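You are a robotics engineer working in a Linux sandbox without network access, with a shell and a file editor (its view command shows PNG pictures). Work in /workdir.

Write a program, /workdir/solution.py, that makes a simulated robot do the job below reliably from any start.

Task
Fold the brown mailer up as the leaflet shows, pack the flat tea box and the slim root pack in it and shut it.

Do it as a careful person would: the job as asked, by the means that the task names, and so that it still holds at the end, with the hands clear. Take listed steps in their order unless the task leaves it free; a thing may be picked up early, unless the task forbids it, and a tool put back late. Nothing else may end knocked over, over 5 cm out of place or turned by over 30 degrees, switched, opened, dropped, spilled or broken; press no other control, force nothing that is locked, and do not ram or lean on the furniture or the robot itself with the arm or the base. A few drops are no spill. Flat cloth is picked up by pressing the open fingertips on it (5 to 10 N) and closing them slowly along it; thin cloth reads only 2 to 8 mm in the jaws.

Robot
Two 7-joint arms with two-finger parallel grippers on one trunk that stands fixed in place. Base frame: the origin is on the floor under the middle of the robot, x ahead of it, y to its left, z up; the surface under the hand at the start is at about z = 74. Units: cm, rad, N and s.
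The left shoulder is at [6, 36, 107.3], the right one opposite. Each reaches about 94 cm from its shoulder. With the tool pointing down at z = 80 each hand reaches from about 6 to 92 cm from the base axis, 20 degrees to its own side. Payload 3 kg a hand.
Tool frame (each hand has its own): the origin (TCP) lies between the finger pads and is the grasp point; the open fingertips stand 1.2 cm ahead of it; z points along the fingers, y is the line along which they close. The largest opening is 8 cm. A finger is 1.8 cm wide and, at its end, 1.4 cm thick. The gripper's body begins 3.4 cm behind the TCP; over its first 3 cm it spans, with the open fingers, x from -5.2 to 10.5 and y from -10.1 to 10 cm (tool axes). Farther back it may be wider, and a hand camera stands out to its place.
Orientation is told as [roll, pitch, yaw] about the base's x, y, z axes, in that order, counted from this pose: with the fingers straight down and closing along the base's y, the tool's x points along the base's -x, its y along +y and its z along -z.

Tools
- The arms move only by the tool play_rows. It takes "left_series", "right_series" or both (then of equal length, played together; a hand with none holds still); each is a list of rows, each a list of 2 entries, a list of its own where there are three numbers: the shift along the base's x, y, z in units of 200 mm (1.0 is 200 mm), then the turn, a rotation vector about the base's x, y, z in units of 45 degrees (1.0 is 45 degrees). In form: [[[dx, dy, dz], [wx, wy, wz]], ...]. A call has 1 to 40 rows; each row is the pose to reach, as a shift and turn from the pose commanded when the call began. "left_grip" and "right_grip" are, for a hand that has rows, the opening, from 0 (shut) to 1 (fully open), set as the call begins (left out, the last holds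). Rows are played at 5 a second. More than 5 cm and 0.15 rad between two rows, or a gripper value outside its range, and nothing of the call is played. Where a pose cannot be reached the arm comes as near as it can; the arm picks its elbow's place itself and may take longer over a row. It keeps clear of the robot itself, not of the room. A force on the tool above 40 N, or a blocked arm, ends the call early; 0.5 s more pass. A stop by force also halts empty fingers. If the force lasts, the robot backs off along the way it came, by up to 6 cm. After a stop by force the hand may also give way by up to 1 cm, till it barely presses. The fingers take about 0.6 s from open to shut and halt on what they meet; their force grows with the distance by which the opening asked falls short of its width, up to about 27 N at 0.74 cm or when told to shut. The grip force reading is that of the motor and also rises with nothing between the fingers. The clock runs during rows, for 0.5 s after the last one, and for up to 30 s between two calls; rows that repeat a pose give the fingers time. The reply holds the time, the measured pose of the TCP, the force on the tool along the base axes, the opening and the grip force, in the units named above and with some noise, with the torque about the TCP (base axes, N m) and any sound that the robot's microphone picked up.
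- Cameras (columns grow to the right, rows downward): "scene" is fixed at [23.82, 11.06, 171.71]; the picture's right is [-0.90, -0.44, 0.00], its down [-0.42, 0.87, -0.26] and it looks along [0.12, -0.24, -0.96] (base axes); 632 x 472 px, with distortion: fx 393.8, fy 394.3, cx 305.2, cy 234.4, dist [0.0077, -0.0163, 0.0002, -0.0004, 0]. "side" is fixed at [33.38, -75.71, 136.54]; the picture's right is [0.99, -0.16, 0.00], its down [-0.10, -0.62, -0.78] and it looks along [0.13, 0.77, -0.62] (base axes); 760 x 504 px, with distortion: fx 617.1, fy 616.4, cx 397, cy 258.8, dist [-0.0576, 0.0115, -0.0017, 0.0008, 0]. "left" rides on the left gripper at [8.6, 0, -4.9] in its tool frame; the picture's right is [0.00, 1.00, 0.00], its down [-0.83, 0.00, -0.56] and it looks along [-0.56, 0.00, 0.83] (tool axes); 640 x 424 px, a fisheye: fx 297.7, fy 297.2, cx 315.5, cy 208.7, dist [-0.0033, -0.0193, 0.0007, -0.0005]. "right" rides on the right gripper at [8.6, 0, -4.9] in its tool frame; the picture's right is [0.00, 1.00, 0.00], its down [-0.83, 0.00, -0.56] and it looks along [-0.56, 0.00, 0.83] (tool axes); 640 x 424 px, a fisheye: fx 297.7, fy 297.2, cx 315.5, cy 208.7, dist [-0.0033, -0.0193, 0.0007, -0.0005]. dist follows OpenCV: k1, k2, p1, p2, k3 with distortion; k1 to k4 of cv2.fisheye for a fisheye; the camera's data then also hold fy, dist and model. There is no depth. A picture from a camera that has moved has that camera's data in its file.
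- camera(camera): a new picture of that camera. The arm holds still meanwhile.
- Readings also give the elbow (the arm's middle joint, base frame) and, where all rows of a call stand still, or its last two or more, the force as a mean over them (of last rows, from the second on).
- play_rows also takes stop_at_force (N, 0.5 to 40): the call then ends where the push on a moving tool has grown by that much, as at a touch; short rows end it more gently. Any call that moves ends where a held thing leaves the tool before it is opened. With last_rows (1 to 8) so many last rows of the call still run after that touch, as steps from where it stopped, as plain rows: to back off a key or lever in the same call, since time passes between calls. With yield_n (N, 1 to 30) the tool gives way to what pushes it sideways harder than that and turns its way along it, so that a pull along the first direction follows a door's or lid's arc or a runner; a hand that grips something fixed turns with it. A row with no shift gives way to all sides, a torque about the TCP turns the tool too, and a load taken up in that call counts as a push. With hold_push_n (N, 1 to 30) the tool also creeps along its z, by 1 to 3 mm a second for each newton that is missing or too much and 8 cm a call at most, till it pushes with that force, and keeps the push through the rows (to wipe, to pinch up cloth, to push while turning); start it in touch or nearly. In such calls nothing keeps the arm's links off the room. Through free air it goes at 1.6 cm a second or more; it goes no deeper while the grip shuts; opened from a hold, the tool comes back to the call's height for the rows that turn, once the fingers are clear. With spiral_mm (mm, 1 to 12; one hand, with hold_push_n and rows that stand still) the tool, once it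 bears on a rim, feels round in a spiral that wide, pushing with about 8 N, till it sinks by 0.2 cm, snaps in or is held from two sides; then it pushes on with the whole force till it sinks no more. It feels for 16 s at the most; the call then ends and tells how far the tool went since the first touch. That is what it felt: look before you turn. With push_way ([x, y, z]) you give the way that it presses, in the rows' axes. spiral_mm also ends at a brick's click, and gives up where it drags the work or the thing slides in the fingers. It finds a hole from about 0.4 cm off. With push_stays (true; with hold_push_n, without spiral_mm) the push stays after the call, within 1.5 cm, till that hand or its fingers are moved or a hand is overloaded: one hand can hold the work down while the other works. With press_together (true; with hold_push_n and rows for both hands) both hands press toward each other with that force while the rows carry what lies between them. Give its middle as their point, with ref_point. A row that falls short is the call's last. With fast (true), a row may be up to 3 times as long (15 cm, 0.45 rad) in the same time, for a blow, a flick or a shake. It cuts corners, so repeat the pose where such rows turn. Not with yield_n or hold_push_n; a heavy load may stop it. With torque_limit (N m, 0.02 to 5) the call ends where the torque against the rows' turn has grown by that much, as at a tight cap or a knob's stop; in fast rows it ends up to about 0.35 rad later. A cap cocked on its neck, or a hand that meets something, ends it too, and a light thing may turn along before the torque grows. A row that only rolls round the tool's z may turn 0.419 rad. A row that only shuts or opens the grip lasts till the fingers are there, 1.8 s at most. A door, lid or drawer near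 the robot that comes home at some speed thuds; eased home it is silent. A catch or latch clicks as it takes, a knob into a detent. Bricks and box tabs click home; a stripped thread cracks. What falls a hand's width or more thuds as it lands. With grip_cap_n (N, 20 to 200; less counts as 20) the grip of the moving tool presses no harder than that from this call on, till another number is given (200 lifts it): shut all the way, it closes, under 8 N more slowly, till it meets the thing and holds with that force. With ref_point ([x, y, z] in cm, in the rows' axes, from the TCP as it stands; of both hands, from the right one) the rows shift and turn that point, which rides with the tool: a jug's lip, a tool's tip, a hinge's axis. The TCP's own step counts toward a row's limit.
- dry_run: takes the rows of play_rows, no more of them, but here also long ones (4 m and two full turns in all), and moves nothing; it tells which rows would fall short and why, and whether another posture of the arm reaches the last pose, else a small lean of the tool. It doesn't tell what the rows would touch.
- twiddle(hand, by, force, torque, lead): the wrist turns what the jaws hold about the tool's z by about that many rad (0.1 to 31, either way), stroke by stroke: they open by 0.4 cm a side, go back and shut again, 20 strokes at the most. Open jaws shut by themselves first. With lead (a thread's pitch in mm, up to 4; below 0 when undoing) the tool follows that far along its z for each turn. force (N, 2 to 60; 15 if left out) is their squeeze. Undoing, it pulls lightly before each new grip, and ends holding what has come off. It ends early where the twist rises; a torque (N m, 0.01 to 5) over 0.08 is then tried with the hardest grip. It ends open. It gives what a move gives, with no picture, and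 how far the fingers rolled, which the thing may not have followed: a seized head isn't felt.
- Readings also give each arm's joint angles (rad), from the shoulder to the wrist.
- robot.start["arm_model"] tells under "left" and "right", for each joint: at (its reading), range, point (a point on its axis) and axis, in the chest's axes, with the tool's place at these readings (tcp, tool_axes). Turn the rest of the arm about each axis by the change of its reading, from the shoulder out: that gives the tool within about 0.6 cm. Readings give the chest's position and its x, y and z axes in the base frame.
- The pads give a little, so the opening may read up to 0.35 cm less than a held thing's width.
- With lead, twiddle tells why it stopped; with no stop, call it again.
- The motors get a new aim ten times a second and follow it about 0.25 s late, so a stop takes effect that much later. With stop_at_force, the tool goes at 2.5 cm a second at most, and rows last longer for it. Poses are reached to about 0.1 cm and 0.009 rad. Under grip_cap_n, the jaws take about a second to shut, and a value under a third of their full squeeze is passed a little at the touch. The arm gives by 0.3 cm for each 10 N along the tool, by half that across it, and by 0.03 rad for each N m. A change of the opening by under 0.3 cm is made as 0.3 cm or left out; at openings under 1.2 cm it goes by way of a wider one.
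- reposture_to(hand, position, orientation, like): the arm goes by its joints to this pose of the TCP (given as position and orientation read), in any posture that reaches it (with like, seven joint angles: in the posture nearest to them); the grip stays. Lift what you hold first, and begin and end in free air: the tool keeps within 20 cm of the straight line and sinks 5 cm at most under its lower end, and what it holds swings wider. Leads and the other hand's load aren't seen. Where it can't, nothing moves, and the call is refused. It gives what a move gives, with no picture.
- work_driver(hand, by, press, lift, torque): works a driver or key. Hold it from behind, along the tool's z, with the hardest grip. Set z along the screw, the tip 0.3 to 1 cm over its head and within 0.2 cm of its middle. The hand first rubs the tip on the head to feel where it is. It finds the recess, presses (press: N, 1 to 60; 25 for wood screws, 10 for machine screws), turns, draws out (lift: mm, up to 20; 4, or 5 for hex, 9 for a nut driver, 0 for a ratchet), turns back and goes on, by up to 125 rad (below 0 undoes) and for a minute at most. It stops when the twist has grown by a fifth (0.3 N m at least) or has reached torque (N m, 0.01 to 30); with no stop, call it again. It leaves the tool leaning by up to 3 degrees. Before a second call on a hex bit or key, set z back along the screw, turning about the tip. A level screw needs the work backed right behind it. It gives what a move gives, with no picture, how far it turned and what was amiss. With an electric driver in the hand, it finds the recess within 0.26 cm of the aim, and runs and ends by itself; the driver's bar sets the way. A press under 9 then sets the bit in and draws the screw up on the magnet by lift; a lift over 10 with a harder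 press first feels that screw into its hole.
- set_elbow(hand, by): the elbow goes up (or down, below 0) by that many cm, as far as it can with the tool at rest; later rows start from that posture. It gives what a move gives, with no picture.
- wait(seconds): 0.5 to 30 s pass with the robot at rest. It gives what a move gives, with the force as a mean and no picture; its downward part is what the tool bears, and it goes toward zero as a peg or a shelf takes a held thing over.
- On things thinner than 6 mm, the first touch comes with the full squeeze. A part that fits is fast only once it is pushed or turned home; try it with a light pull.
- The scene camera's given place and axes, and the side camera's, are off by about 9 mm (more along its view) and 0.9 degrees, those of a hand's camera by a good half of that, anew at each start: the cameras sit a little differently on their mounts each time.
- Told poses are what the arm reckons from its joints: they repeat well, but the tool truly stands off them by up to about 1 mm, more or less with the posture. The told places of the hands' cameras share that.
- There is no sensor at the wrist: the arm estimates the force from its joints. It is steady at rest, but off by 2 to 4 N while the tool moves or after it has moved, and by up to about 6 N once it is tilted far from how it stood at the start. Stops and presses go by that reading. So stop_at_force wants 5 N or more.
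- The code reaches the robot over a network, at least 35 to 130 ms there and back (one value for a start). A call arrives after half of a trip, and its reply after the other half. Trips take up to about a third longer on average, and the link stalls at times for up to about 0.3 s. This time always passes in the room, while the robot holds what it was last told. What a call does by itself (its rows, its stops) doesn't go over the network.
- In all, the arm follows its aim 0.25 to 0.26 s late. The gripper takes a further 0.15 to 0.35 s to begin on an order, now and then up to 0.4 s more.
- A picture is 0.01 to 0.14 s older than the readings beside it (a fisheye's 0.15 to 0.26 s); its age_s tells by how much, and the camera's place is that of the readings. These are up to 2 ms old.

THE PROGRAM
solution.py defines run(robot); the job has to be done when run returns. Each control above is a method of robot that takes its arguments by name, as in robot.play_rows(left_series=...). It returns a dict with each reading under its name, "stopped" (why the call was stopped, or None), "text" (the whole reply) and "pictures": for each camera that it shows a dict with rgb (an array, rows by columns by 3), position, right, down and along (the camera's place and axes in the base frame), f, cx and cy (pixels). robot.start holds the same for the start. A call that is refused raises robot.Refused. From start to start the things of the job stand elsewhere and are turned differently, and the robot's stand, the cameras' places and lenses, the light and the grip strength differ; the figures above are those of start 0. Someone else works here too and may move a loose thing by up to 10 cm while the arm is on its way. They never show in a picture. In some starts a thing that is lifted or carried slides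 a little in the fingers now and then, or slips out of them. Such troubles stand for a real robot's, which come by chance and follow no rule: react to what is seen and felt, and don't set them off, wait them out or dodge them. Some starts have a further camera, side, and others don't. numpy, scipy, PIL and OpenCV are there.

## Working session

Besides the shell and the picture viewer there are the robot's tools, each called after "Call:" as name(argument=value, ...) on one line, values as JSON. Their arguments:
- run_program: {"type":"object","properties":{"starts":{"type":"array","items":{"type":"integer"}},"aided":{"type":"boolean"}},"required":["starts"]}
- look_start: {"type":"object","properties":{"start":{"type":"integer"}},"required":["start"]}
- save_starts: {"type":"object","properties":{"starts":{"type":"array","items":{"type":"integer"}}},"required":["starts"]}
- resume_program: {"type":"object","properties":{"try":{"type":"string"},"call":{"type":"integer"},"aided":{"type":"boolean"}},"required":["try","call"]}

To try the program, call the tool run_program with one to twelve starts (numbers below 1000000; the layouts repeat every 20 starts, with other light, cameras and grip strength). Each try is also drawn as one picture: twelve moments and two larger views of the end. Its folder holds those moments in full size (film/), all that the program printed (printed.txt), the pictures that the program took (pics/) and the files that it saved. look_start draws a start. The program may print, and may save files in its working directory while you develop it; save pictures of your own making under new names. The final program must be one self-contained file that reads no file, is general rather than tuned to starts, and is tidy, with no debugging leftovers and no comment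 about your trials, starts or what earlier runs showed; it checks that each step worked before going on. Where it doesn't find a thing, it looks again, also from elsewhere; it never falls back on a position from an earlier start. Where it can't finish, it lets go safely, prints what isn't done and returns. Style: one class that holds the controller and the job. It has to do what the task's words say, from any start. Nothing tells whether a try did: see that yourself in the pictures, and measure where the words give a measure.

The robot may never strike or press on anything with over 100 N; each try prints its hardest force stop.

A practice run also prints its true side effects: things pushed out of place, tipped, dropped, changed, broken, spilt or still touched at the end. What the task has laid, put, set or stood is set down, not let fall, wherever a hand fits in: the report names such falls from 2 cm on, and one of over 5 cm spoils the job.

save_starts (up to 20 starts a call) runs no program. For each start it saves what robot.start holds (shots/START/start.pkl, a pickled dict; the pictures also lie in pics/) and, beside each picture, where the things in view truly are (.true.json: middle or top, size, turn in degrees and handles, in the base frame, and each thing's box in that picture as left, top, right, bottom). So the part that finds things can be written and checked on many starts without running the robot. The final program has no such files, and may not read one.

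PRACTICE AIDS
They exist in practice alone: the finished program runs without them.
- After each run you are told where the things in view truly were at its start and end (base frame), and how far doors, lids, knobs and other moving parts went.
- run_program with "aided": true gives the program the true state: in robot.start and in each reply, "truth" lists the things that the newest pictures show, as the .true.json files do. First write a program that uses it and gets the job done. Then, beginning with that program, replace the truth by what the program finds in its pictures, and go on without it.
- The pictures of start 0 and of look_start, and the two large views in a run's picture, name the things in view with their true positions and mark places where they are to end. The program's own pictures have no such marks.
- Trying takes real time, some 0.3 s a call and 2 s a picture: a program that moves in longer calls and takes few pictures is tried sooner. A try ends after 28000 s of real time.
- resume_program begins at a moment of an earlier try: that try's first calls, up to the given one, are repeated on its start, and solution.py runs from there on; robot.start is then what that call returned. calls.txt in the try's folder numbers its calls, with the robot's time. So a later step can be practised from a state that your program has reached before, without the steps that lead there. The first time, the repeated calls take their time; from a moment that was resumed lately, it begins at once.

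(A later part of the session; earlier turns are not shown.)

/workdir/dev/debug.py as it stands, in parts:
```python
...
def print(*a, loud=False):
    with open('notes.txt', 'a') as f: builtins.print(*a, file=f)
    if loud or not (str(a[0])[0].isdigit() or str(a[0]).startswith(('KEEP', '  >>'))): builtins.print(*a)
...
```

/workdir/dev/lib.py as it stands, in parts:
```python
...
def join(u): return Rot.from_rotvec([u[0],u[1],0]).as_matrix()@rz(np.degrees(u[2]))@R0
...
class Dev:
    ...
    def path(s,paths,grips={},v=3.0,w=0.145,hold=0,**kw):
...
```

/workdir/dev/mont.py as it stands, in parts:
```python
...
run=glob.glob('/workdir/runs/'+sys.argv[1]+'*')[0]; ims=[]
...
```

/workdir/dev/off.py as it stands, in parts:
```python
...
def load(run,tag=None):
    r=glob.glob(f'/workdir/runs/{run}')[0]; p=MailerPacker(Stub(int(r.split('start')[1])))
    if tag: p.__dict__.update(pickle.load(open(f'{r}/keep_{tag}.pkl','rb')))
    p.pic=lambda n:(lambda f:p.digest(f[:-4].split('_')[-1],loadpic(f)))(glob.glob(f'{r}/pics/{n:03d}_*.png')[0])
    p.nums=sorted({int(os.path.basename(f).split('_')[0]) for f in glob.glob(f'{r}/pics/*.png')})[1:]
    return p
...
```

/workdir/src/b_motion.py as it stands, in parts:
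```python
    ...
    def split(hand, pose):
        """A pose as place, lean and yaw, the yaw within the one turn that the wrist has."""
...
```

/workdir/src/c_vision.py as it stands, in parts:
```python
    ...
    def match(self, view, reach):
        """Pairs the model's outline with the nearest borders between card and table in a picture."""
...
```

```bash
cd /workdir && ls runs | tail -8; cat dev/debug.py; cat dev/nt; cat dev/lg.py; cat dev/pc.py; cat mk.py; cat dev/ed.py
```

```text
069_start0
070_start0
071_start13
071_start19
071_start2
071_start3
071_start6
071_start9


import pickle, traceback, builtins
def print(*a, loud=False):
    with open('notes.txt', 'a') as f: builtins.print(*a, file=f)
    if loud or not (str(a[0])[0].isdigit() or str(a[0]).startswith(('KEEP', '  >>'))): builtins.print(*a)
np.set_printoptions(precision=2, suppress=True, linewidth=200)
class Spy:
    def __init__(s, r): s.r = r; s.log = []; s.start = r.start; s.Refused = r.Refused; s.truth = {}; s.n = 0
    def __getattr__(s, k):
        def f(**a):
            o = getattr(s.r, k)(**a); s.n += 1
            for t in o.get('truth') or []: s.truth[t['name'].replace('brown mailer ', '')] = t
            if 'left_joint angles' in o and k != 'dry_run':
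                s.log.append({'n': s.n, **{q: v for q, v in o.items() if q not in ('pictures', 'truth', 'text')}})
                e = [l[:150] for l in o['text'].split('\n') if not l.startswith(('left_', 'right_', 'chest', 't:', 'left joints', 'right joints')) and 'as much as was asked' not in l and 'stops so far' not in l]
                if e: print('  >>', s.n, o['t'], e)
            return o
        return f
AB = {'front wall': 'f', 'back wall': 'b', 'lid': 'l', 'tuck flap': 't'}
for _s in SIDES:
    for _k, _a in (('front ear', 'fe'), ('back ear', 'be'), ('outer wall', 'o'), ('wall top', 'p'), ('inner wall', 'i'), ('lid wing', 'w')): AB[f'{_s} {_k}'] = _s[0].upper() + _a
class Debug(MailerPacker):
    quiet = ()
    def __init__(s, robot):
        super().__init__(Spy(robot)); s.shown = {}
    def note(s, tag, *cams):
        if s.quiet is True or tag in s.quiet: return
        for c in cams: s.robot.camera(camera=c)
        T, s.robot.truth = s.robot.truth, {}
        out = f"{s.robot.n} {tag}"; m = T.get('brown mailer')
        if m:
            e = apply(np.linalg.inv(s.box), m['centre']); out += f" e({e[0]:.2f},{e[1]:.2f},{wrap(m['yaw']-s.state['yaw']):.1f})" + (f" tilt{m['tilt']}" if m['tilt'] else '')
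        for wall, key in (('back wall', 'back'), ('front wall', 'front')):
            kids = [k for k in T if k.endswith(key + ' ear')]
            if m and wall not in T and kids:
                st = {**s.state, 'x': m['centre'][0], 'y': m['centre'][1], 'yaw': m['yaw'], kids[0]: T[kids[0]]['now']}
                T[wall] = {'now': min(range(40, 110), key=lambda b: np.linalg.norm(apply(s.frames({**st, key: b})[kids[0]], [-2.75, 2.0, 0]) - T[kids[0]]['centre']))}
        for k, a in AB.items():
            if k in T and abs(T[k]['now'] - s.shown.get(k, 0)) > 1.5: s.shown[k] = T[k]['now']; out += f" {a}{T[k]['now']:.0f}"
        for k in ('flat tea box', 'slim root pack'):
            if k in T and s.__dict__.get('faces'):
                g = apply(np.linalg.inv(s.box), T[k]['centre'])
                if np.abs(g - s.shown.get(k, 0)).max() > 0.25: s.shown[k] = g; out += f" {k[5:8]}({g[0]:.1f},{g[1]:.1f},{g[2]:.1f},{wrap(T[k]['yaw']-s.state['yaw'],180):.0f},t{T[k].get('tilt')})"
        for h in SIDES:
            F = s.box[:3, :3].T @ s.reading[h + '_contact_force']
            if np.linalg.norm(F) > 6.5: out += f" F{h[0]}({F[0]:.0f},{F[1]:.0f},{F[2]:.0f})"
        print(out)
    def true_box(s):
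        s.robot.camera(camera='scene'); s.robot.camera(camera='left'); m=s.robot.truth['brown mailer']; s.state.update(x=m['centre'][0],y=m['centre'][1],yaw=m['yaw'])
    def see_through(s,name,action,*a):
        n=[0]
        def act():
            n[0]+=1
            if n[0]>getattr(s,'tries',9) +3*('pack' in name): raise ValueError('no retry '+name)
            action()
        return super().see_through(name,act,*a)
    def rest_of_job(s):
        for i,st in enumerate(s.steps()):
            if i==getattr(s,'done',0)-1 and getattr(s,'redo',0): s.overview(st[2]); s.redo=0; s.keep(str(i))
            if i<getattr(s,'done',0): continue
            if not s.see_through(*st): print('FAILED',st[0]); return
            s.done=i+1; s.keep(str(i))
        print('ALL DONE')
    def keep(s, tag=''):
        print('KEEP', tag, s.robot.n, s.reading['t'])
        pickle.dump({k: v for k, v in s.__dict__.items() if k not in ('robot', 'rim', 'reading')}, open(f'keep_{tag}.pkl', 'wb'))
def run(robot):
    if KEPT: robot.start = {**robot.start, **robot.wait(seconds=0.5)}
    d = Debug(robot)
    if KEPT: d.__dict__.update(pickle.loads(KEPT)); d.robot.n = N0 + 1
    try: trial(d)
    except Exception: print("EXC", [f"{f.name}:{f.lineno}" for f in traceback.extract_tb(__import__("sys").exc_info()[2])[2:]], traceback.format_exc().split("\n")[-2][:200])
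    pickle.dump(d.robot.log, open('log.pkl', 'wb'))
#!/bin/bash
# nt RUN [from-regex [n]] : notes without the e(...) column
sed -E 's/ e\(-?0\.[0-3][0-9],-?0\.[0-3][0-9],-?[01]\.[0-9]\)//; s/; the commanded pose.*//; s/  +/ /g' /workdir/runs/$1*/notes.txt | grep -m1 -A${3:-999} -E "${2:-.}" | cut -c1-160
"""lg.py RUN a b [tag]: readings in the box frame"""
import sys,glob,pickle,numpy as np
np.set_printoptions(precision=1,suppress=True,linewidth=200)
r=glob.glob(f'/workdir/runs/{sys.argv[1]}*')[0]
for o in pickle.load(open(r+'/log.pkl','rb')):
    if int(sys.argv[2])<=o['n']<=int(sys.argv[3]):
        print(o['n'],o['t'],*[f"{h[0]} {np.array(o[h+'_position'])} F{np.array(o[h+'_contact_force']).round()} T{np.array(o[h+'_ft_torque'])} w{o[h+'_width']}" for h in ('left','right')])
"""pc.py RUN call[:l,t,r,b] ... : montage of pictures by call number"""
import sys,glob,os,subprocess
r=glob.glob('/workdir/runs/'+sys.argv[1]+'*')[0]
cams=[int(c[0]) for c in map(str.split,open(r+'/calls.txt')) if c[3]=='camera']
pics=sorted(os.path.basename(f)[:-4] for f in glob.glob(r+'/pics/*.png') if not os.path.basename(f).startswith('000'))
P=dict(zip(cams[::-1],pics[::-1]))
def f(a):
    n,*c=a.split(':'); n=max(k for k in P if k<=int(n)); return ':'.join([P[n],*c])
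subprocess.run(['python3','/workdir/dev/mont.py',sys.argv[1],*map(f,sys.argv[2:])])
#!/usr/bin/env python3
"""mk.py [trial.py [RUN tag N]] : no args = final program"""
import sys,glob,re
s=''.join(open(f).read() for f in sorted(glob.glob('/workdir/src/*.py')))
a=sys.argv[1:]
if a:
    s+=open('/workdir/dev/debug.py').read()+open(a[0]).read()
    s+='\nKEPT=%r\nN0=%s\n'%((open(glob.glob(f'/workdir/runs/{a[1]}*/**/keep_{a[2]}.pkl',recursive=True)[0],'rb').read(),a[3]) if len(a)>1 else (None,0))
else: s=re.sub(r'(?m)^ *self\.note\(.*\n','',s)
open('/workdir/solution.py','w').write(s); compile(s,'s','exec')
import os; os.chdir('/workdir')
A,B,C,D,F=['src/'+f for f in ('a_head.py','b_motion.py','c_vision.py','d_job.py','e_top.py')]
def where(f,a): return next((g for g in (f,A,B,C,D,F) if a in open(g).read()),f)
def sub(f,a,b,n=1):
    f=where(f,a); s=open(f).read()
    if s.count(a)==n or (n==0 and a in s): open(f,'w').write(s.replace(a,b))
    else: print('EDIT FAILED',f,s.count(a),a[:80])
def cut(f,a,b,new):
    f=where(f,a); s=open(f).read()
    try: i=s.index(a); j=s.index(b,i+1) if b else len(s)
    except ValueError: open('/tmp/failed_cut.txt','w').write(new); return print('CUT FAILED',a,b)
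    open(f,'w').write(s[:i]+new+s[j:])
```

```bash
cd /workdir && dev/nt 071_start6 | tail -32 | cut -c1-220; cat runs/071_start6/printed.txt | tail -12
```

```text
269 tea box 0.64 31.5 32.5 57
270 tea box 0.74 30.75 31.5 57
274 tea box 0.65 31.5 32.5 66
278 tea box 0.57 30.75 30.5 54 f90
282 tea box 0.50 29.25 51.0 0
286 tea box 0.74 31.0 31.75 57
290 tea box 0.48 72.75 -14.5 108
294 tea box 0.52 73.0 -14.75 105
305 measured 2 0.006 89 89 -74 72
307 tea box 0.72 30.25 30.5 60
308 tea box 0.64 31.5 32.5 66
309 tea box 0.72 30.75 31.75 57
313 tea box 0.65 30.75 30.5 60
317 tea box 0.57 30.75 30.75 48
321 tea box 0.51 29.25 51.0 0
325 tea box 0.76 31.0 32.0 57
327 tea box 0.67 31.75 32.25 54
pack the tea box: it has been moved
328 trouble
336 measured 2 0.005 89 89 -74 72
338 tea box 0.72 30.25 30.5 60
339 tea box 0.65 31.5 32.5 66
340 tea box 0.73 30.75 31.75 54
344 tea box 0.64 30.25 30.75 54
348 tea box 0.56 30.75 30.5 54
352 tea box 0.51 29.25 51.0 0
356 tea box 0.78 30.75 31.75 57
358 tea box 0.68 31.75 32.25 60
pack the tea box: it has been moved
359 trouble
367 measured 2 0.005 89 89 -74 73
EXC ['rest_of_job:1109', 'see_through:1104', 'see_through:1027', 'attempt:1010', 'act:1102'] ValueError: no retry pack the tea box
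pack the tea box: an arm was held up
let go: an arm was held up
let go: an arm was held up
pack the tea box: it has been moved
pack the tea box: it has been moved
pack the tea box: it has been moved
EXC ['rest_of_job:1109', 'see_through:1104', 'see_through:1027', 'attempt:1010', 'act:1102'] ValueError: no retry pack the tea box
```

```bash
cd /workdir && dev/nt 071_start6 "KEEP 4" 22; python3 dev/lg.py 071_start6 243 256
```

```text
KEEP 4 222 433.4
224 tea box 0.87 30.75 -25.75 0
226 tea box 0.98 30.75 -25.75 0
228 track 0.91 [0.2 0. 0. ] tea(25.3,-9.9,0.8,88,t0) roo(-31.7,-7.7,0.8,-32,t0)
232 track 0.87 [ 0.2 -0.2 0. ] tea(-0.2,0.0,8.7,-1,t7)
234 low 4.85 tea(-0.3,0.0,3.0,-1,t6) Fr(-1,2,11)
 >> 237 466.4 ['left hand out of reach, approached as far as the arm can: row 8 (row 8: the arm would meet the other arm; short by 0.9 cm and 0.0 rad)']
pack the tea box: an arm was held up
238 trouble tea(-0.3,0.0,1.1,-0,t0)
 >> 240 469.4 ['left hand out of reach, approached as far as the arm can: row 4 (row 4: the arm would meet the other arm; short by 0.4 cm and 0.0 rad)']
let go: an arm was held up
241 trouble
 >> 243 472.0 ['right hand out of reach, approached as far as the arm can: row 1 (row 1: the arm would meet the other arm; short by 0.9 cm and 0.0 rad)']
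let go: an arm was held up
244 trouble
 >> 245 472.9 ['left hand out of reach, approached as far as the arm can: row 1 (row 1: the arm would meet the other arm; short by 0.9 cm and 0.0 rad)', 'right 
251 measured 2 0.006 89 89 -74 72
253 tea box 0.72 30.25 30.5 60
254 tea box 0.64 31.5 32.5 66
255 tea box 0.75 30.75 31.75 57
257 tea box 0.68 31.75 32.25 60
pack the tea box: it has been moved
258 trouble
243 472.0 l [ 43.4  18.4 100. ] F[-1. -1. -0.] T[ 0.1 -0.1 -0.1] w8.0 r [39.9  0.  86.3] F[ 1.  1. -1.] T[-0.1 -0.1 -0.3] w6.05
245 472.9 l [ 43.3  18.4 100.1] F[-1. -2. -0.] T[ 0.1 -0.  -0.1] w8.0 r [39.9  0.1 86.3] F[ 1.  1. -1.] T[-0.1 -0.1 -0.3] w6.05
246 474.5 l [ 47.  40. 101.] F[ 1. -1.  0.] T[ 0.1 -0.  -0.1] w8.0 r [39.9  0.1 86.3] F[ 2.  0. -0.] T[-0.1  0.1 -0.2] w6.05
247 477.8 l [ 47.  40. 101.] F[-0. -0.  1.] T[ 0.  -0.1  0.1] w8.0 r [ 47. -40. 101.] F[ 1.  1. -2.] T[-0.2  0.2 -0.1] w6.05
248 479.2 l [ 47.  40. 101.] F[ 0. -0.  1.] T[ 0.1 -0.   0.1] w8.0 r [ 47.1 -40.  101. ] F[ 1.  2. -1.] T[-0.4  0.1 -0.1] w7.95
252 481.1 l [ 47.  40. 101.] F[ 1. -1.  1.] T[0.1 0.  0.1] w8.0 r [ 47. -40. 101.] F[ 1.  2. -1.] T[-0.3 -0.2 -0.1] w7.95
256 488.8 l [30.7 31.7 86.2] F[ 2. -0.  1.] T[0.1 0.1 0.1] w8.0 r [ 47. -40. 101.] F[ 2. -0.  1.] T[-0.1  0.  -0. ] w7.95
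```

```bash
cd /workdir && dev/nt 071_start19; 
```

```text
28 measured 2 0.002 1 -1 1 -0
KEEP 0 28 48.1
38 measured 2 0.002 1 -0 0 0
42 press -0.63 Fr(4,-4,20)
47 wedged f52 Fr(2,1,17)
49 front 28 f137 Lfe-4 Rfe-4 Fl(-3,-4,6) Fr(2,1,17)
58 measured 2 0.003 78 -0 0 1 f78 Lfe-1 Rfe-1
KEEP 1 58 116.9
66 offer tilt15 f51
71 creased e(-0.05,-0.90,-0.4) tilt36 f89 b-8 l-94 t127
77 press -0.61 f78 b8 l-12 t90 Fl(3,-4,18)
80 driven b139 l-111 t47 Lbe-10 Rbe-10 Fl(2,-6,18) Fr(-0,8,3)
92 measured 2 0.002 78 73 -68 73 b75 l-70 t70 Lbe-1 Rbe-1
KEEP 2 92 202.6
98 measured 2 0.002 89 69 -67 70 f88 b71
101 ear Rfe155
103 rest Rfe88
106 ear b75 Rbe139
108 rest b70 Rbe78
111 tipped tilt14 f78 Lo3 Lp4 Li4
115 hem tilt1 f86 Lo1 Lp1 Li1 Ro15 Rp14 Ri25
117 up e(-0.11,0.44,1.8) tilt1 Rfe89 Rbe89 Ro89 Rp-3 Ri2 Fl(-2,5,8)
122 rest f88 Rfe88 Rbe78 Ro48 Rp1 Ri9
126 drag b87 Rbe87
135 span f86 b86 l-77 Rbe81 Fl(-3,2,16)
138 over Rfe90 Rbe90 Ro90 Rp69 Ri19 Fl(-3,2,15)
140 down Rp97 Ri41 Fl(-3,2,15)
142 2.2 2 2.31 77.38 Ri63 Fl(-3,2,15)
144 1.5 2 2.04 77.37 Rp90 Ri73 Fl(-0,1,16)
146 1.1 2 1.56 77.4 Rp77 Ri93 Fl(0,1,16)
148 1.1 1.15 1.56 77.03 Rp75 Ri96 Fl(0,1,16) Fr(-2,-1,17)
150 0.6 2 0.92 77.12 Rp70 Ri110 Fl(-1,2,17)
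 >> 151 311.0 ['heard: click']
152 0.6 1.15 0.95 76.89 Rp80 Ri100 Fl(-1,2,17) Fr(3,-1,13)
154 2 1.6 2.04 76.8 Ri99 Fl(-1,2,17)
156 2 0.9 2.04 76.57 Rp90 Ri90 Fl(-0,2,17) Fr(0,-1,12)
168 measured 2 0.006 89 86 -74 71 84 84 89 82 90 f88 b88
KEEP 3 168 331.3
174 ear Lfe153
176 rest Lfe87
179 ear Lbe155
181 rest b91 Lbe88
184 tipped tilt16 b89
188 hem tilt1 Lo14 Lp14 Li24
190 up tilt2 b84 Lfe89 Lbe89 Lo90 Lp-4 Li0 Fr(2,1,12)
195 rest tilt2 b89 Lfe87 Lbe88 Lo48 Lp1 Li8
198 over Lfe91 Lbe91 Lo90 Lp68 Li18
200 down Lp99 Li36
202 2.2 2 2.35 77.4 Li58
204 1.5 2 2.07 77.39 Lbe89 Lo89 Lp92 Li71
206 1.1 2 1.9 77.4 Lp87 Li78
208 1.1 1.15 1.87 77.4 Lp85 Li80 Fl(-0,-5,25)
210 0.6 2 1.77 77.41 Lp82 Li85
212 0.6 1.15 1.73 77.33 Lp80 Li88 Fl(-0,-3,23)
214 2 1.6 2.04 76.82 Lp82 Li86
216 2 0.9 2.04 76.65 Fl(1,-3,12)
lock the left wall: the tab did not click home
224 trouble l-74 Lfe87 Lbe88 Lo52 Lp56 Li49
231 measured 2 0.003 89 88 -74 71 90 90 52 86 90
EXC ['rest_of_job:1109', 'see_through:1104', 'see_through:1027', 'attempt:1010', 'act:1102'] ValueError: no retry lock the left wall
```

```bash
cd /workdir && cat dev/mont.py; python3 dev/lg.py 071_start19 138 156; python3 dev/lg.py 071_start19 197 216; python3 dev/pc.py 071_start19 198 200 204 210 212 216
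```

```text
import sys,glob
from PIL import Image
run=glob.glob('/workdir/runs/'+sys.argv[1]+'*')[0]; ims=[]
for a in sys.argv[2:]:
    n,*c=a.split(':'); im=Image.open(sorted(glob.glob(f'{run}/pics/*{n}*.png')+glob.glob(f'{run}/film/{n}*.png')+glob.glob(f'{run}/{n}*.png'))[0]).convert('RGB')
    if c: im=im.crop(tuple(map(int,c[0].split(','))))
    k=400/im.height; ims.append(im.resize((int(im.width*k),400),Image.LANCZOS))
n=3 if len(ims) in (3,5,6,9) else 2; w=max(i.width for i in ims)
M=Image.new('RGB',(w*min(n,len(ims)),400*((len(ims)+n-1)//n)))
for i,im in enumerate(ims): M.paste(im,(i%n*w,i//n*400))
M.save('/workdir/v/m.png')
139 299.5 l [46.2  5.4 81.3] F[ 2.  3. 15.] T[ 0.   0.2 -0.2] w7.99 r [45.5 -6.5 77.7] F[ 1. -1.  3.] T[ 0.1  0.2 -0. ] w4.05
141 301.4 l [46.2  5.4 81.3] F[ 2.  3. 15.] T[ 0.   0.2 -0.2] w7.99 r [45.5 -7.  77.4] F[-1.  4.  2.] T[-0.1 -0.1 -0.1] w2.31
143 303.8 l [46.2  5.3 81.3] F[ 1.  0. 16.] T[-0.2  0.2 -0.2] w7.99 r [45.5 -7.3 77.4] F[1. 4. 4.] T[ 0.3 -0.  -0.1] w2.04
145 305.3 l [46.2  5.3 81.3] F[ 1. -0. 16.] T[-0.2  0.1 -0.2] w7.99 r [45.5 -7.5 77.4] F[-0.  4.  3.] T[ 0.3  0.  -0.1] w1.56
147 307.2 l [46.2  5.3 81.3] F[ 1. -0. 16.] T[-0.2  0.1 -0.2] w7.99 r [45.5 -7.5 77. ] F[-0.  2. 17.] T[ 0.1  0.1 -0.1] w1.56
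149 309.1 l [46.2  5.3 81.3] F[ 2.  1. 17.] T[-0.1  0.2 -0.3] w7.99 r [45.5 -7.8 77.1] F[-1.  2. -2.] T[-0.2 -0.1  0.1] w0.92
151 311.0 l [46.2  5.3 81.3] F[ 2.  0. 17.] T[-0.1  0.2 -0.2] w7.96 r [45.5 -7.8 76.9] F[-1. -2. 13.] T[-0.2  0.1  0.2] w0.95
153 312.8 l [46.1  5.3 81.3] F[ 2.  1. 17.] T[-0.1  0.2 -0.2] w7.92 r [45.5 -7.6 76.8] F[-0.  1. -0.] T[-0.1  0.   0.1] w2.04
155 314.7 l [46.1  5.3 81.3] F[ 2.  0. 17.] T[-0.1  0.2 -0.2] w7.92 r [45.6 -7.5 76.6] F[-1.  0. 12.] T[-0.1 -0.2  0.1] w2.04
197 397.3 l [46.2  7.6 80.1] F[3. 3. 4.] T[-0.3  0.1 -0.2] w4.01 r [40.9 -4.2 78.9] F[ 1. -2.  2.] T[-0.2  0.3  0. ] w0.31
199 399.4 l [46.1  6.4 77.7] F[0. 1. 2.] T[-0.2 -0.   0. ] w4.01 r [40.9 -4.1 78.9] F[0. 2. 1.] T[-0.   0.2 -0. ] w0.31
201 401.3 l [46.2  7.  77.4] F[-1.  0.  4.] T[-0.  -0.1 -0.1] w2.35 r [40.9 -4.1 78.9] F[ 0. -0.  0.] T[0.1 0.1 0.1] w0.31
203 403.6 l [46.2  7.3 77.4] F[-1. -1.  5.] T[-0.4 -0.   0.1] w2.07 r [40.9 -4.  78.9] F[1. 2. 1.] T[0.1 0.1 0.1] w0.31
205 405.1 l [46.1  7.5 77.4] F[-1. -4.  4.] T[-0.5  0.1  0.1] w1.9 r [40.9 -4.  78.9] F[1. 2. 1.] T[0.1 0.1 0.2] w0.31
207 407.0 l [46.1  7.4 77.4] F[-5.  1. 25.] T[-0.4  0.1  0.1] w1.87 r [40.9 -4.  78.9] F[2. 2. 1.] T[0.2 0.1 0.2] w0.31
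209 408.9 l [46.1  7.5 77.4] F[-2. -2.  4.] T[-0.4 -0.   0.1] w1.77 r [40.9 -4.  78.9] F[1. 2. 1.] T[0.1 0.1 0.2] w0.31
211 410.8 l [46.2  7.5 77.3] F[-2.  1. 23.] T[-0.3 -0.   0.1] w1.73 r [40.9 -4.  78.9] F[2. 2. 1.] T[0.1 0.1 0.2] w0.31
213 412.6 l [46.1  7.5 76.8] F[-2. -2. -1.] T[-0.  -0.1  0.1] w2.04 r [40.9 -4.  78.9] F[ 1.  2. -0.] T[0.2 0.1 0.2] w0.31
215 414.5 l [46.2  7.4 76.7] F[-3. -1. 12.] T[ 0.  -0.3 -0. ] w2.04 r [40.9 -4.  78.9] F[ 2.  1. -1.] T[0.3 0.1 0.2] w0.31
```

View /workdir/v/m.png

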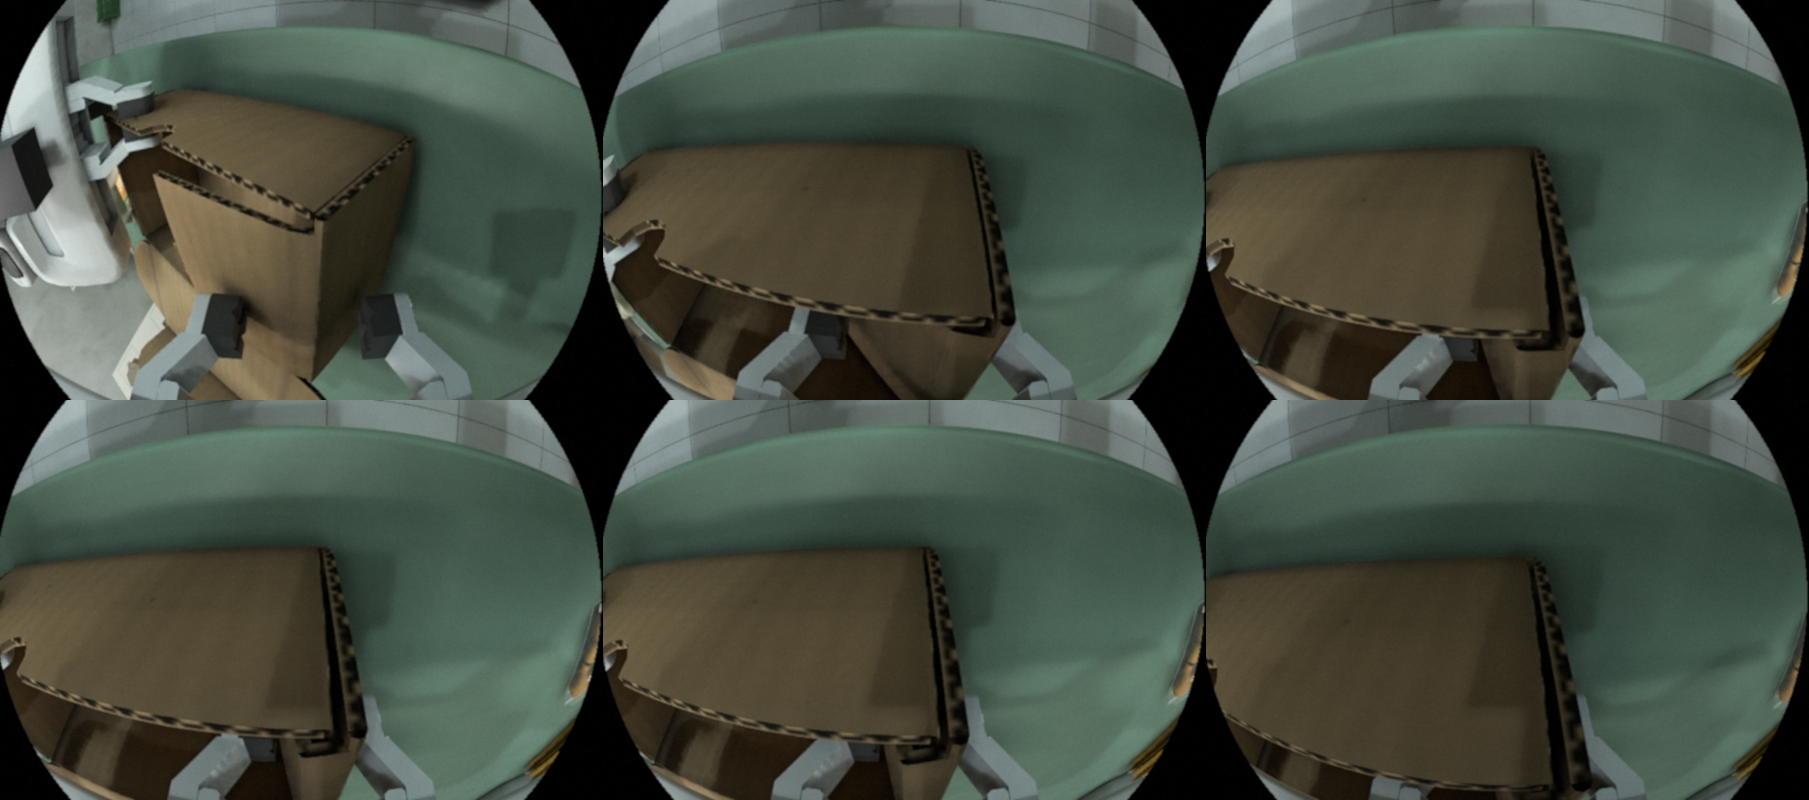

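```bash
cd /workdir && cat > dev/latch.py <<'E'
import sys,glob,pickle,re,numpy as np
for r in sorted(sum([glob.glob(f'/workdir/runs/{a}*') for a in sys.argv[1:]],[])):
    try: L={o['n']:o for o in pickle.load(open(r+'/log.pkl','rb'))}
    except Exception: continue
    print(r[14:], 'maxgrip', max(o['left_grasp_force'] for o in L.values()), max(o['right_grasp_force'] for o in L.values()))
    out=''
    for l in open(r+'/notes.txt'):
        m=re.match(r'(\d+) (\d[\d.]*) ([\d.]+) ([\d.]+) ([\d.]+)(.*)',l)
        if 'click' in l and '>>' in l: out+=' CLICK'
        if 'force' in l and '>>' in l: out+=' STOP'
        if m:
            o=L[int(m[1])-1]; h='left' if abs(o['left_width']-float(m[4]))<1e-6 else 'right'
            if m[2]=='2.2': out+='\n  '+h[0]
            if m[2]!='2': out+=f" [{m[2]}/{m[3]} w{m[4]} g{o[h+'_grasp_force']:.0f} z{o[h+'_contact_force'][2]:.0f} "+''.join(re.findall(r' [LR]([pi]\d+)',m[6]))+']'
    print(out[1:])
E
python3 dev/latch.py 063 071; dev/nt 071_start2 "KEEP 2"
```

```text
063_start0 maxgrip 27.5 27.8
  r [2.2/2 w2.27 g1 z-1 i63] [1.5/2 w1.68 g5 z4 p79i90] CLICK [1.1/2 w1.05 g0 z-1 i99] [1.1/1.3 w1.05 g0 z2 p81] [1.1/1 w1.05 g1 z8 p90i89]
  l [2.2/2 w2.35 g3 z3 i60] [1.5/2 w1.75 g9 z4 p81i87] [1.1/2 w0.93 g23 z0 p71i109] CLICK [1.1/1.3 w0.95 g23 z20 p80i100] [1.1/1 w0.95 g23 z26 p84i96]
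063_start14 maxgrip 31.6 31.6
  r [2.2/2 w2.32 g3 z5 i60] [1.5/2 w1.86 g16 z6 p86i80] [1.1/2 w1.46 g13 z4 p75i96] [1.1/1.3 w1.44 g13 z22 ] [1.1/1 w1.42 g12 z21 p73i100] [1.1/0.7 w1.4 g12 z21 ] [1.1/1.6 w1.08 g2 z-0 p70i108] [0.6/1.6 w0.92 g12 z2 ] [0.6/1 w0.94 g13 z16 p78i102] CLICK [0.6/0.6 w0.96 g13 z24 p85i95]
  l [2.2/2 w2.34 g4 z4 i61] [1.5/2 w1.72 g7 z6 p80i88] [1.1/2 w1.4 g2 z0 i101] CLICK [1.1/1.3 w1.12 g0 z7 p83i96] [1.1/1 w1.16 g1 z13 p90i89]
063_start3 maxgrip 25.4 25.3
STOP
063_start7 maxgrip 39.7 39.6
  l [2.2/2 w2.32 g4 z4 i60] [1.5/2 w1.62 g6 z5 p78i92] [1.1/2 w1.16 g6 z5 p71i106] [1.1/1.3 w1.16 g6 z8 ] [1.1/1 w1.19 g6 z15 ] [1.1/0.7 w1.19 g6 z23 ] [1.1/1.6 w0.92 g39 z-2 p72i108] [0.6/1.6 w0.92 g16 z1 ] [0.6/1 w0.92 g16 z13 ] CLICK [0.6/0.6 w0.95 g17 z22 p82i98]
  r [2.2/2 w2.35 g5 z2 i62] [1.5/2 w1.7 g9 z2 p78i91] [1.1/2 w1.08 g1 z2 p80i99] CLICK [1.1/1.3 w1.05 g0 z4 ] [1.1/1 w1.08 g2 z10 p88i91]
071_start13 maxgrip 24.7 24.8
  l [2.2/2 w2.3 g2 z5 i61] [1.5/2 w1.87 g9 z4 p86i79] [1.1/2 w1.09 g2 z-2 p71i107] [1.1/1.15 w1.13 g2 z10 ] [0.6/2 w0.94 g11 z-6 ] [0.6/1.15 w0.94 g11 z8 p76i105] CLICK
  r [2.2/2 w2.34 g2 z2 i61] [1.5/2 w1.79 g7 z4 p82i85] [1.1/2 w1.29 g7 z4 p72i102] [1.1/1.15 w1.29 g7 z12 i104] [0.6/2 w0.94 g10 z-2 p70i110] [0.6/1.15 w0.94 g9 z7 p79i101] CLICK
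071_start19 maxgrip 20.7 20.6
  r [2.2/2 w2.31 g2 z2 i63] [1.5/2 w2.04 g11 z4 p90i73] [1.1/2 w1.56 g10 z3 p77i93] [1.1/1.15 w1.56 g11 z17 p75i96] [0.6/2 w0.92 g13 z-2 p70i110] CLICK [0.6/1.15 w0.95 g12 z13 p80i100]
  l [2.2/2 w2.35 g2 z4 i58] [1.5/2 w2.07 g12 z5 p92i71] [1.1/2 w1.9 g16 z4 p87i78] [1.1/1.15 w1.87 g16 z25 p85i80] [0.6/2 w1.77 g14 z4 p82i85] [0.6/1.15 w1.73 g14 z23 p80i88]
071_start2 maxgrip 26.6 26.6
  r [2.2/2 w2.28 g4 z5 i61] [1.5/2 w1.84 g14 z8 p85i80] [1.1/2 w1.38 g0 z0 p70i107] STOP
071_start3 maxgrip 33.4 33.4
STOP
071_start6 maxgrip 26.7 26.6
  l [2.2/2 w1.9 g17 z-1 p85i79] [1.5/2 w1.88 g16 z6 ] [1.1/2 w1.43 g0 z1 p77i102] CLICK [1.1/1.15 w1.07 g0 z9 p82i97]
  r [2.2/2 w2.33 g7 z4 i59] [1.5/2 w1.77 g13 z4 p82i86] CLICK [1.1/2 w0.97 g1 z1 i99] [1.1/1.15 w1.07 g0 z7 p87i92]
071_start9 maxgrip 28.9 26.9
STOP
KEEP 2 93 203.1
 >> 97 218.3 ['heard: thud']
99 measured 2 0.003 86 70 -67 71 tilt1 f87 b72 Lfe1
102 ear Rfe152
104 rest Rfe86
107 ear b74 Rbe141
109 rest b69 Rbe79
112 tipped tilt14 f78 Lo3 Lp3 Li3
116 hem tilt1 f86 Lo1 Lp1 Li1 Ro15 Rp14 Ri25
118 up e(-0.08,0.43,1.1) tilt1 Rfe89 Rbe89 Ro89 Rp-2 Ri2 Fl(-2,4,8)
123 rest f87 Rfe86 Rbe79 Ro48 Rp1 Ri9
127 drag b88 Rbe89
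136 span f86 b87 l-75 Rbe82 Fl(-3,0,15)
139 over Rfe90 Rbe90 Ro90 Rp65 Ri20 Fl(-2,0,17)
141 down Rp98 Ri38 Fl(-1,0,15)
143 2.2 2 2.28 77.49 Ri61 Fl(-2,-1,16)
145 1.5 2 1.84 77.5 Rp85 Ri80 Fl(-2,-1,16) Fr(-3,2,7)
 >> 146 305.2 ['stopped in row 4 (right hand): the held thing left the tool
147 1.1 2 1.38 77.43 Rp70 Ri107 Fl(-2,-1,16)
 >> 148 306.3 ['stopped in row 2 (left hand): the force on the tool passed its limit at 40 N (the readings are from after the stop)
lock the right wall: an arm was held up
149 trouble
159 measured 2 0.007 86 85 -74 71 89 90 89 83 90
EXC ['rest_of_job:1109', 'see_through:1104', 'see_through:1027', 'attempt:1010', 'act:1102'] ValueError: no retry lock the right wall
```

```bash
cd /workdir && python3 dev/lg.py 071_start2 142 152; grep -n "^14[0-9] " runs/071_start2/calls.txt | cut -c1-200; dev/nt 071_start2 . 16; python3 dev/pc.py 071_start2 3 56 91 98; ls runs/071_start2
```

```text
142 301.0 l [45.2  5.2 81.3] F[-1.  2. 16.] T[-0.1  0.1  0.1] w8.0 r [44.7 -7.2 77.5] F[0. 2. 5.] T[ 0.2 -0.1  0.2] w2.28
144 303.2 l [45.2  5.2 81.3] F[-1.  2. 16.] T[-0.1  0.1  0.2] w8.0 r [44.6 -7.5 77.5] F[3. 3. 8.] T[ 0.4 -0.1  0.1] w1.84
146 305.2 l [45.2  5.2 81.3] F[-1.  2. 16.] T[-0.1  0.1  0.1] w8.0 r [44.6 -7.9 77.4] F[-0.  0.  0.] T[ 0.1 -0.1  0.2] w1.38
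148 306.3 l [45.2  5.3 81.4] F[-1.  1.  3.] T[-0.1 -0.2  0.1] w8.0 r [44.6 -7.9 77.4] F[ 1. -1.  1.] T[0.2 0.1 0.1] w1.11
150 308.0 l [45.2  5.3 81.4] F[-1.  1.  3.] T[-0.1 -0.2  0.1] w8.0 r [44.6 -7.9 77.4] F[ 0. -2.  0.] T[0.2 0.1 0.1] w1.11
151 310.3 l [45.3  9.7 88. ] F[ 0.  1. -1.] T[-0.2 -0.  -0.2] w7.98 r [44.6 -7.8 77.4] F[-0. -1.  0.] T[0.2 0.1 0.1] w1.11
152 312.3 l [45.3  9.6 88. ] F[ 0.  1. -1.] T[-0.2 -0.  -0.2] w7.98 r [44.6 -7.8 77.4] F[ 0. -1.  1.] T[0.2 0.1 0.1] w2.42
140:140 299.0 s play_rows
141:141 299.1 s camera
142:142 301.0 s play_rows
143:143 301.1 s camera
144:144 303.2 s play_rows
145:145 303.3 s camera
146:146 305.2 s play_rows
147:147 305.3 s camera
148:148 306.3 s play_rows
149:149 306.4 s camera
28 measured 2 0.001 0 0 -0 0
KEEP 0 28 48.5
39 measured 2 0.001 0 0 -0 1
43 press -0.64 Fr(6,-5,19)
48 wedged f52 Fr(4,-0,17)
50 front 28 f137 Lfe-5 Rfe-5 Fl(-2,-3,7) Fr(4,1,17)
59 measured 2 0.002 78 -0 0 1 f78 Lfe-1 Rfe-1
KEEP 1 59 117.0
67 offer tilt16 f51
72 creased e(-0.09,-0.89,0.2) tilt35 f88 b-8 l-94 t127
78 press -0.57 f78 b8 l-13 t91 Fl(3,-2,17)
81 driven b139 l-110 t47 Lbe-8 Rbe-8 Fl(2,-4,17) Fr(-1,7,4)
93 measured 2 0.002 79 72 -66 72 b74 l-70 t70 Lbe-1 Rbe-1
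KEEP 2 93 203.1
 >> 97 218.3 ['heard: thud']
99 measured 2 0.003 86 70 -67 71 tilt1 f87 b72 Lfe1
102 ear Rfe152
calls.txt
film
film.png
keep_0.pkl
keep_1.pkl
keep_2.pkl
log.pkl
notes.txt
pics
printed.txt
solution.pyTraceback (most recent call last):
  File "/workdir/dev/pc.py", line 9, in <module>
    subprocess.run(['python3','/workdir/dev/mont.py',sys.argv[1],*map(f,sys.argv[2:])])
                   ^^^^^^^^^^^^^^^^^^^^^^^^^^^^^^^^^^^^^^^^^^^^^^^^^^^^^^^^^^^^^^^^^^^
  File "/workdir/dev/pc.py", line 8, in f
    n,*c=a.split(':'); n=max(k for k in P if k<=int(n)); return ':'.join([P[n],*c])
                         ~~~^^^^^^^^^^^^^^^^^^^^^^^^^^^
ValueError: max() iterable argument is empty
```

View /workdir/v/m.png

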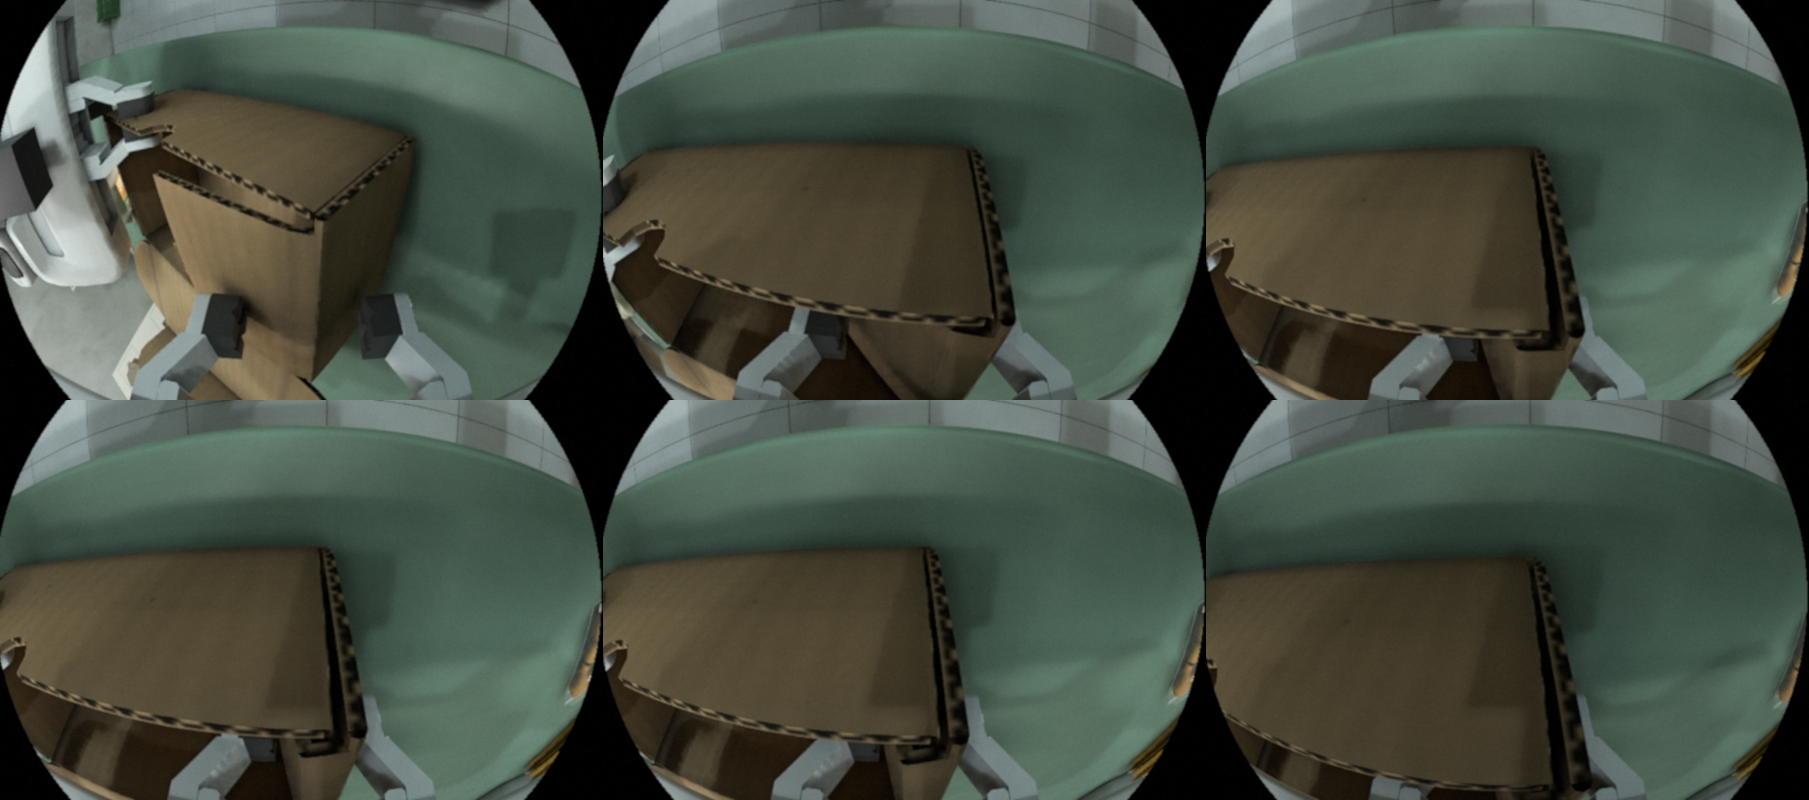

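```bash
cd /workdir && cat > dev/sc.py <<'E'
"""sc.py RUN call... : scene pictures at or before these calls"""
import sys,glob,os,subprocess
r=glob.glob('/workdir/runs/'+sys.argv[1]+'*')[0]
cams=[int(c[0]) for c in map(str.split,open(r+'/calls.txt')) if c[3]=='camera']
pics=sorted(os.path.basename(f)[:-4] for f in glob.glob(r+'/pics/*.png') if not os.path.basename(f).startswith('000'))
P={k:v for k,v in zip(cams[::-1],pics[::-1]) if 'scene' in v}
def f(a):
    n,*c=a.split(':'); n=max([k for k in P if k<=int(n)] or [min(P)]); print(n,end=' '); return ':'.join([P[n],*c])
subprocess.run(['python3','/workdir/dev/mont.py',sys.argv[1],*map(f,sys.argv[2:])])
E
python3 dev/sc.py 071_start2 10 39 59 67 93 99
```

```text
6 37 57 66 91 98 
```

View /workdir/v/m.png

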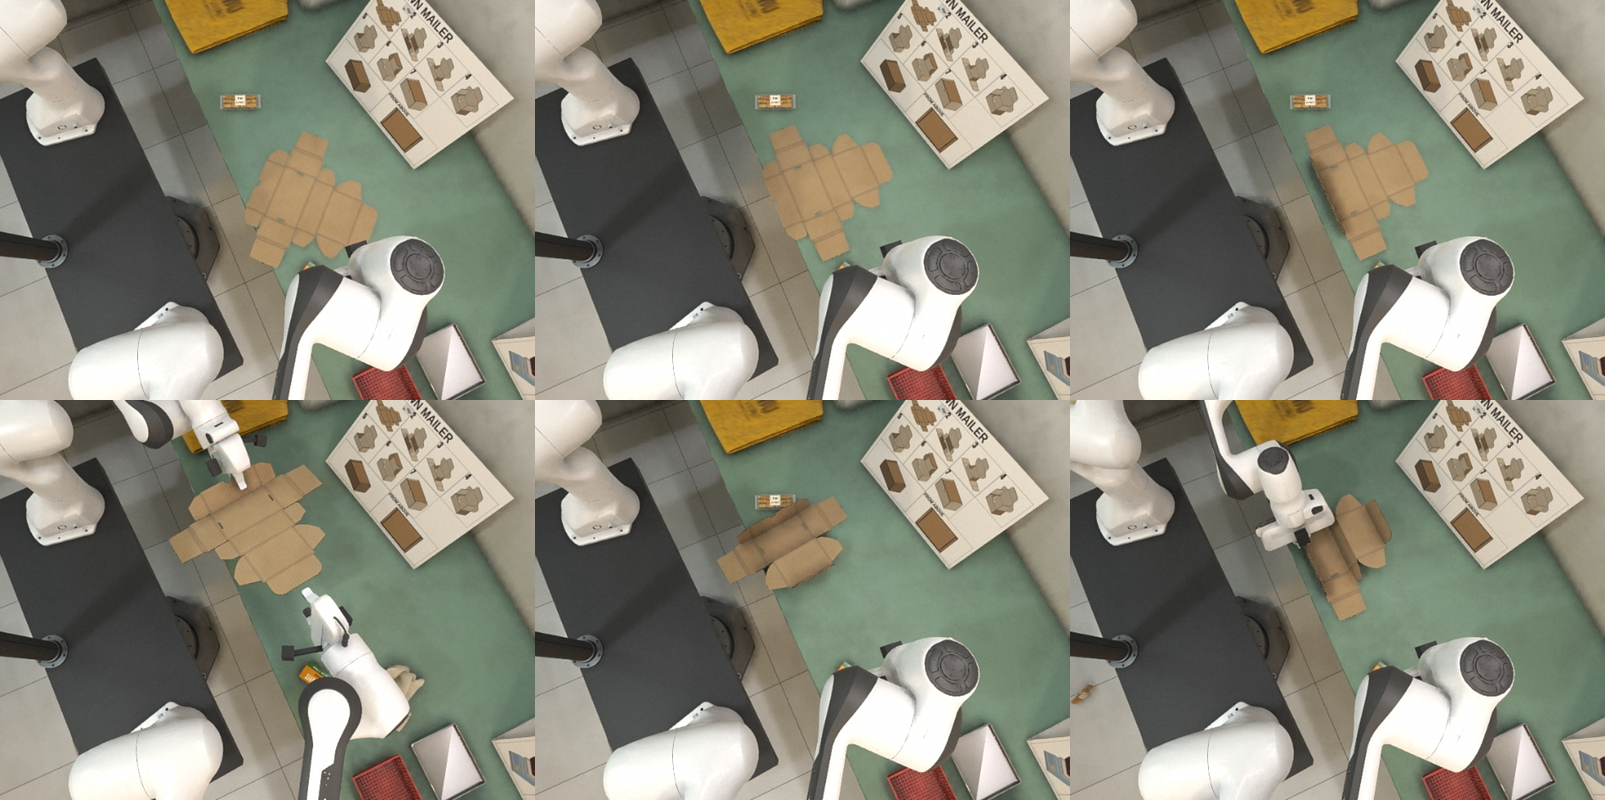

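```bash
cd /workdir && cat dev/off.py; cat > dev/room.py <<'E'
import sys,glob,pickle,numpy as np,cv2
ims=[]
for a in sys.argv[1:]:
    r,t=a.split(':'); k=pickle.load(open(glob.glob(f'/workdir/runs/{r}*/keep_{t}.pkl')[0],'rb'))
    im=np.uint8(np.clip(128+k['room']*12,0,255)); im[k['room']<0]//=3
    im=cv2.cvtColor(im,cv2.COLOR_GRAY2BGR); s=k['state']; print(a,round(s['x'],1),round(s['y'],1),round(s['yaw']),k['bench'][0,3].round(1))
    cv2.circle(im,(int((s['x']-10)*4),int((s['y']+60)*4)),4,(0,0,255),-1)
    ims.append(im.transpose(1,0,2)[::-1,::-1])
while len(ims)%3 and len(ims)>3: ims.append(ims[0]*0)
cv2.imwrite('/workdir/v/m.png',np.vstack([np.hstack(ims[i:i+3]) for i in range(0,len(ims),3)]))
E
python3 dev/room.py 071_start2:0 071_start2:1 071_start2:2 071_start3:0 071_start3:1 071_start9:0
```

```text
import sys,time,glob,os; sys.path.insert(0,'/workdir/dev')
from geo import pickle,truth,Image,loadpic
exec(''.join(open(f).read() for f in sorted(glob.glob('/workdir/src/*.py'))))
np.set_printoptions(precision=2,suppress=True,linewidth=200)
class Stub:
    Refused=KeyError
    def __init__(s,n): s.start=pickle.load(open(f'/workdir/shots/{n%20}/start.pkl','rb'))
def load(run,tag=None):
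    r=glob.glob(f'/workdir/runs/{run}')[0]; p=MailerPacker(Stub(int(r.split('start')[1])))
    if tag: p.__dict__.update(pickle.load(open(f'{r}/keep_{tag}.pkl','rb')))
    p.pic=lambda n:(lambda f:p.digest(f[:-4].split('_')[-1],loadpic(f)))(glob.glob(f'{r}/pics/{n:03d}_*.png')[0])
    p.nums=sorted({int(os.path.basename(f).split('_')[0]) for f in glob.glob(f'{r}/pics/*.png')})[1:]
    return p
def show(ims,n=2):
    ims=[np.uint8(np.clip(i,0,255)) for i in ims]; ims=[np.dstack([i]*3) if i.ndim==2 else i for i in ims]
    h=max(i.shape[0] for i in ims); w=max(i.shape[1] for i in ims)
    M=np.zeros((h*((len(ims)+n-1)//n),w*min(n,len(ims)),3),np.uint8)
    for k,i in enumerate(ims): M[k//n*h:k//n*h+i.shape[0],k%n*w:k%n*w+i.shape[1]]=i
    Image.fromarray(M).save('/workdir/v/m.png')
def overlay(p,v):
    im=np.array(v['rgb']).copy()
    for r in p.rims(): cv2.polylines(im,[np.rint(p.project(v,r[:,:,0].mean(1))*8).astype(np.int32,order='C')],True,(0,0,255),1,cv2.LINE_AA,3)
    return im
def bycall(run,keep):
    p=load(run); r='/workdir/runs/'+run; p.__dict__.update(pickle.load(open(f'/workdir/runs/{keep[0]}/keep_{keep[1]}.pkl','rb')))
    cams=[int(c[0]) for c in map(str.split,open(r+'/calls.txt')) if c[3]=='camera']; P=dict(zip(cams[::-1],sorted({int(os.path.basename(f).split('_')[0]) for f in glob.glob(f'{r}/pics/*.png')}-{0})[::-1]))
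    p.at_call=lambda n:p.pic(P[max(k for k in P if k<=n)]); p.cams=cams; p.log={o['n']:o for o in pickle.load(open(r+'/log.pkl','rb'))}; return p
MailerPacker.note=lambda s,*a:None
071_start2:0 48.1 -16.5 -141 36.4
071_start2:1 45.0 -12.5 -94 36.4
071_start2:2 45.5 4.4 -177 36.4
071_start3:0 49.6 6.8 -18 32.9
071_start3:1 41.3 10.3 -84 32.9
071_start9:0 37.4 3.2 -118 23.1
```

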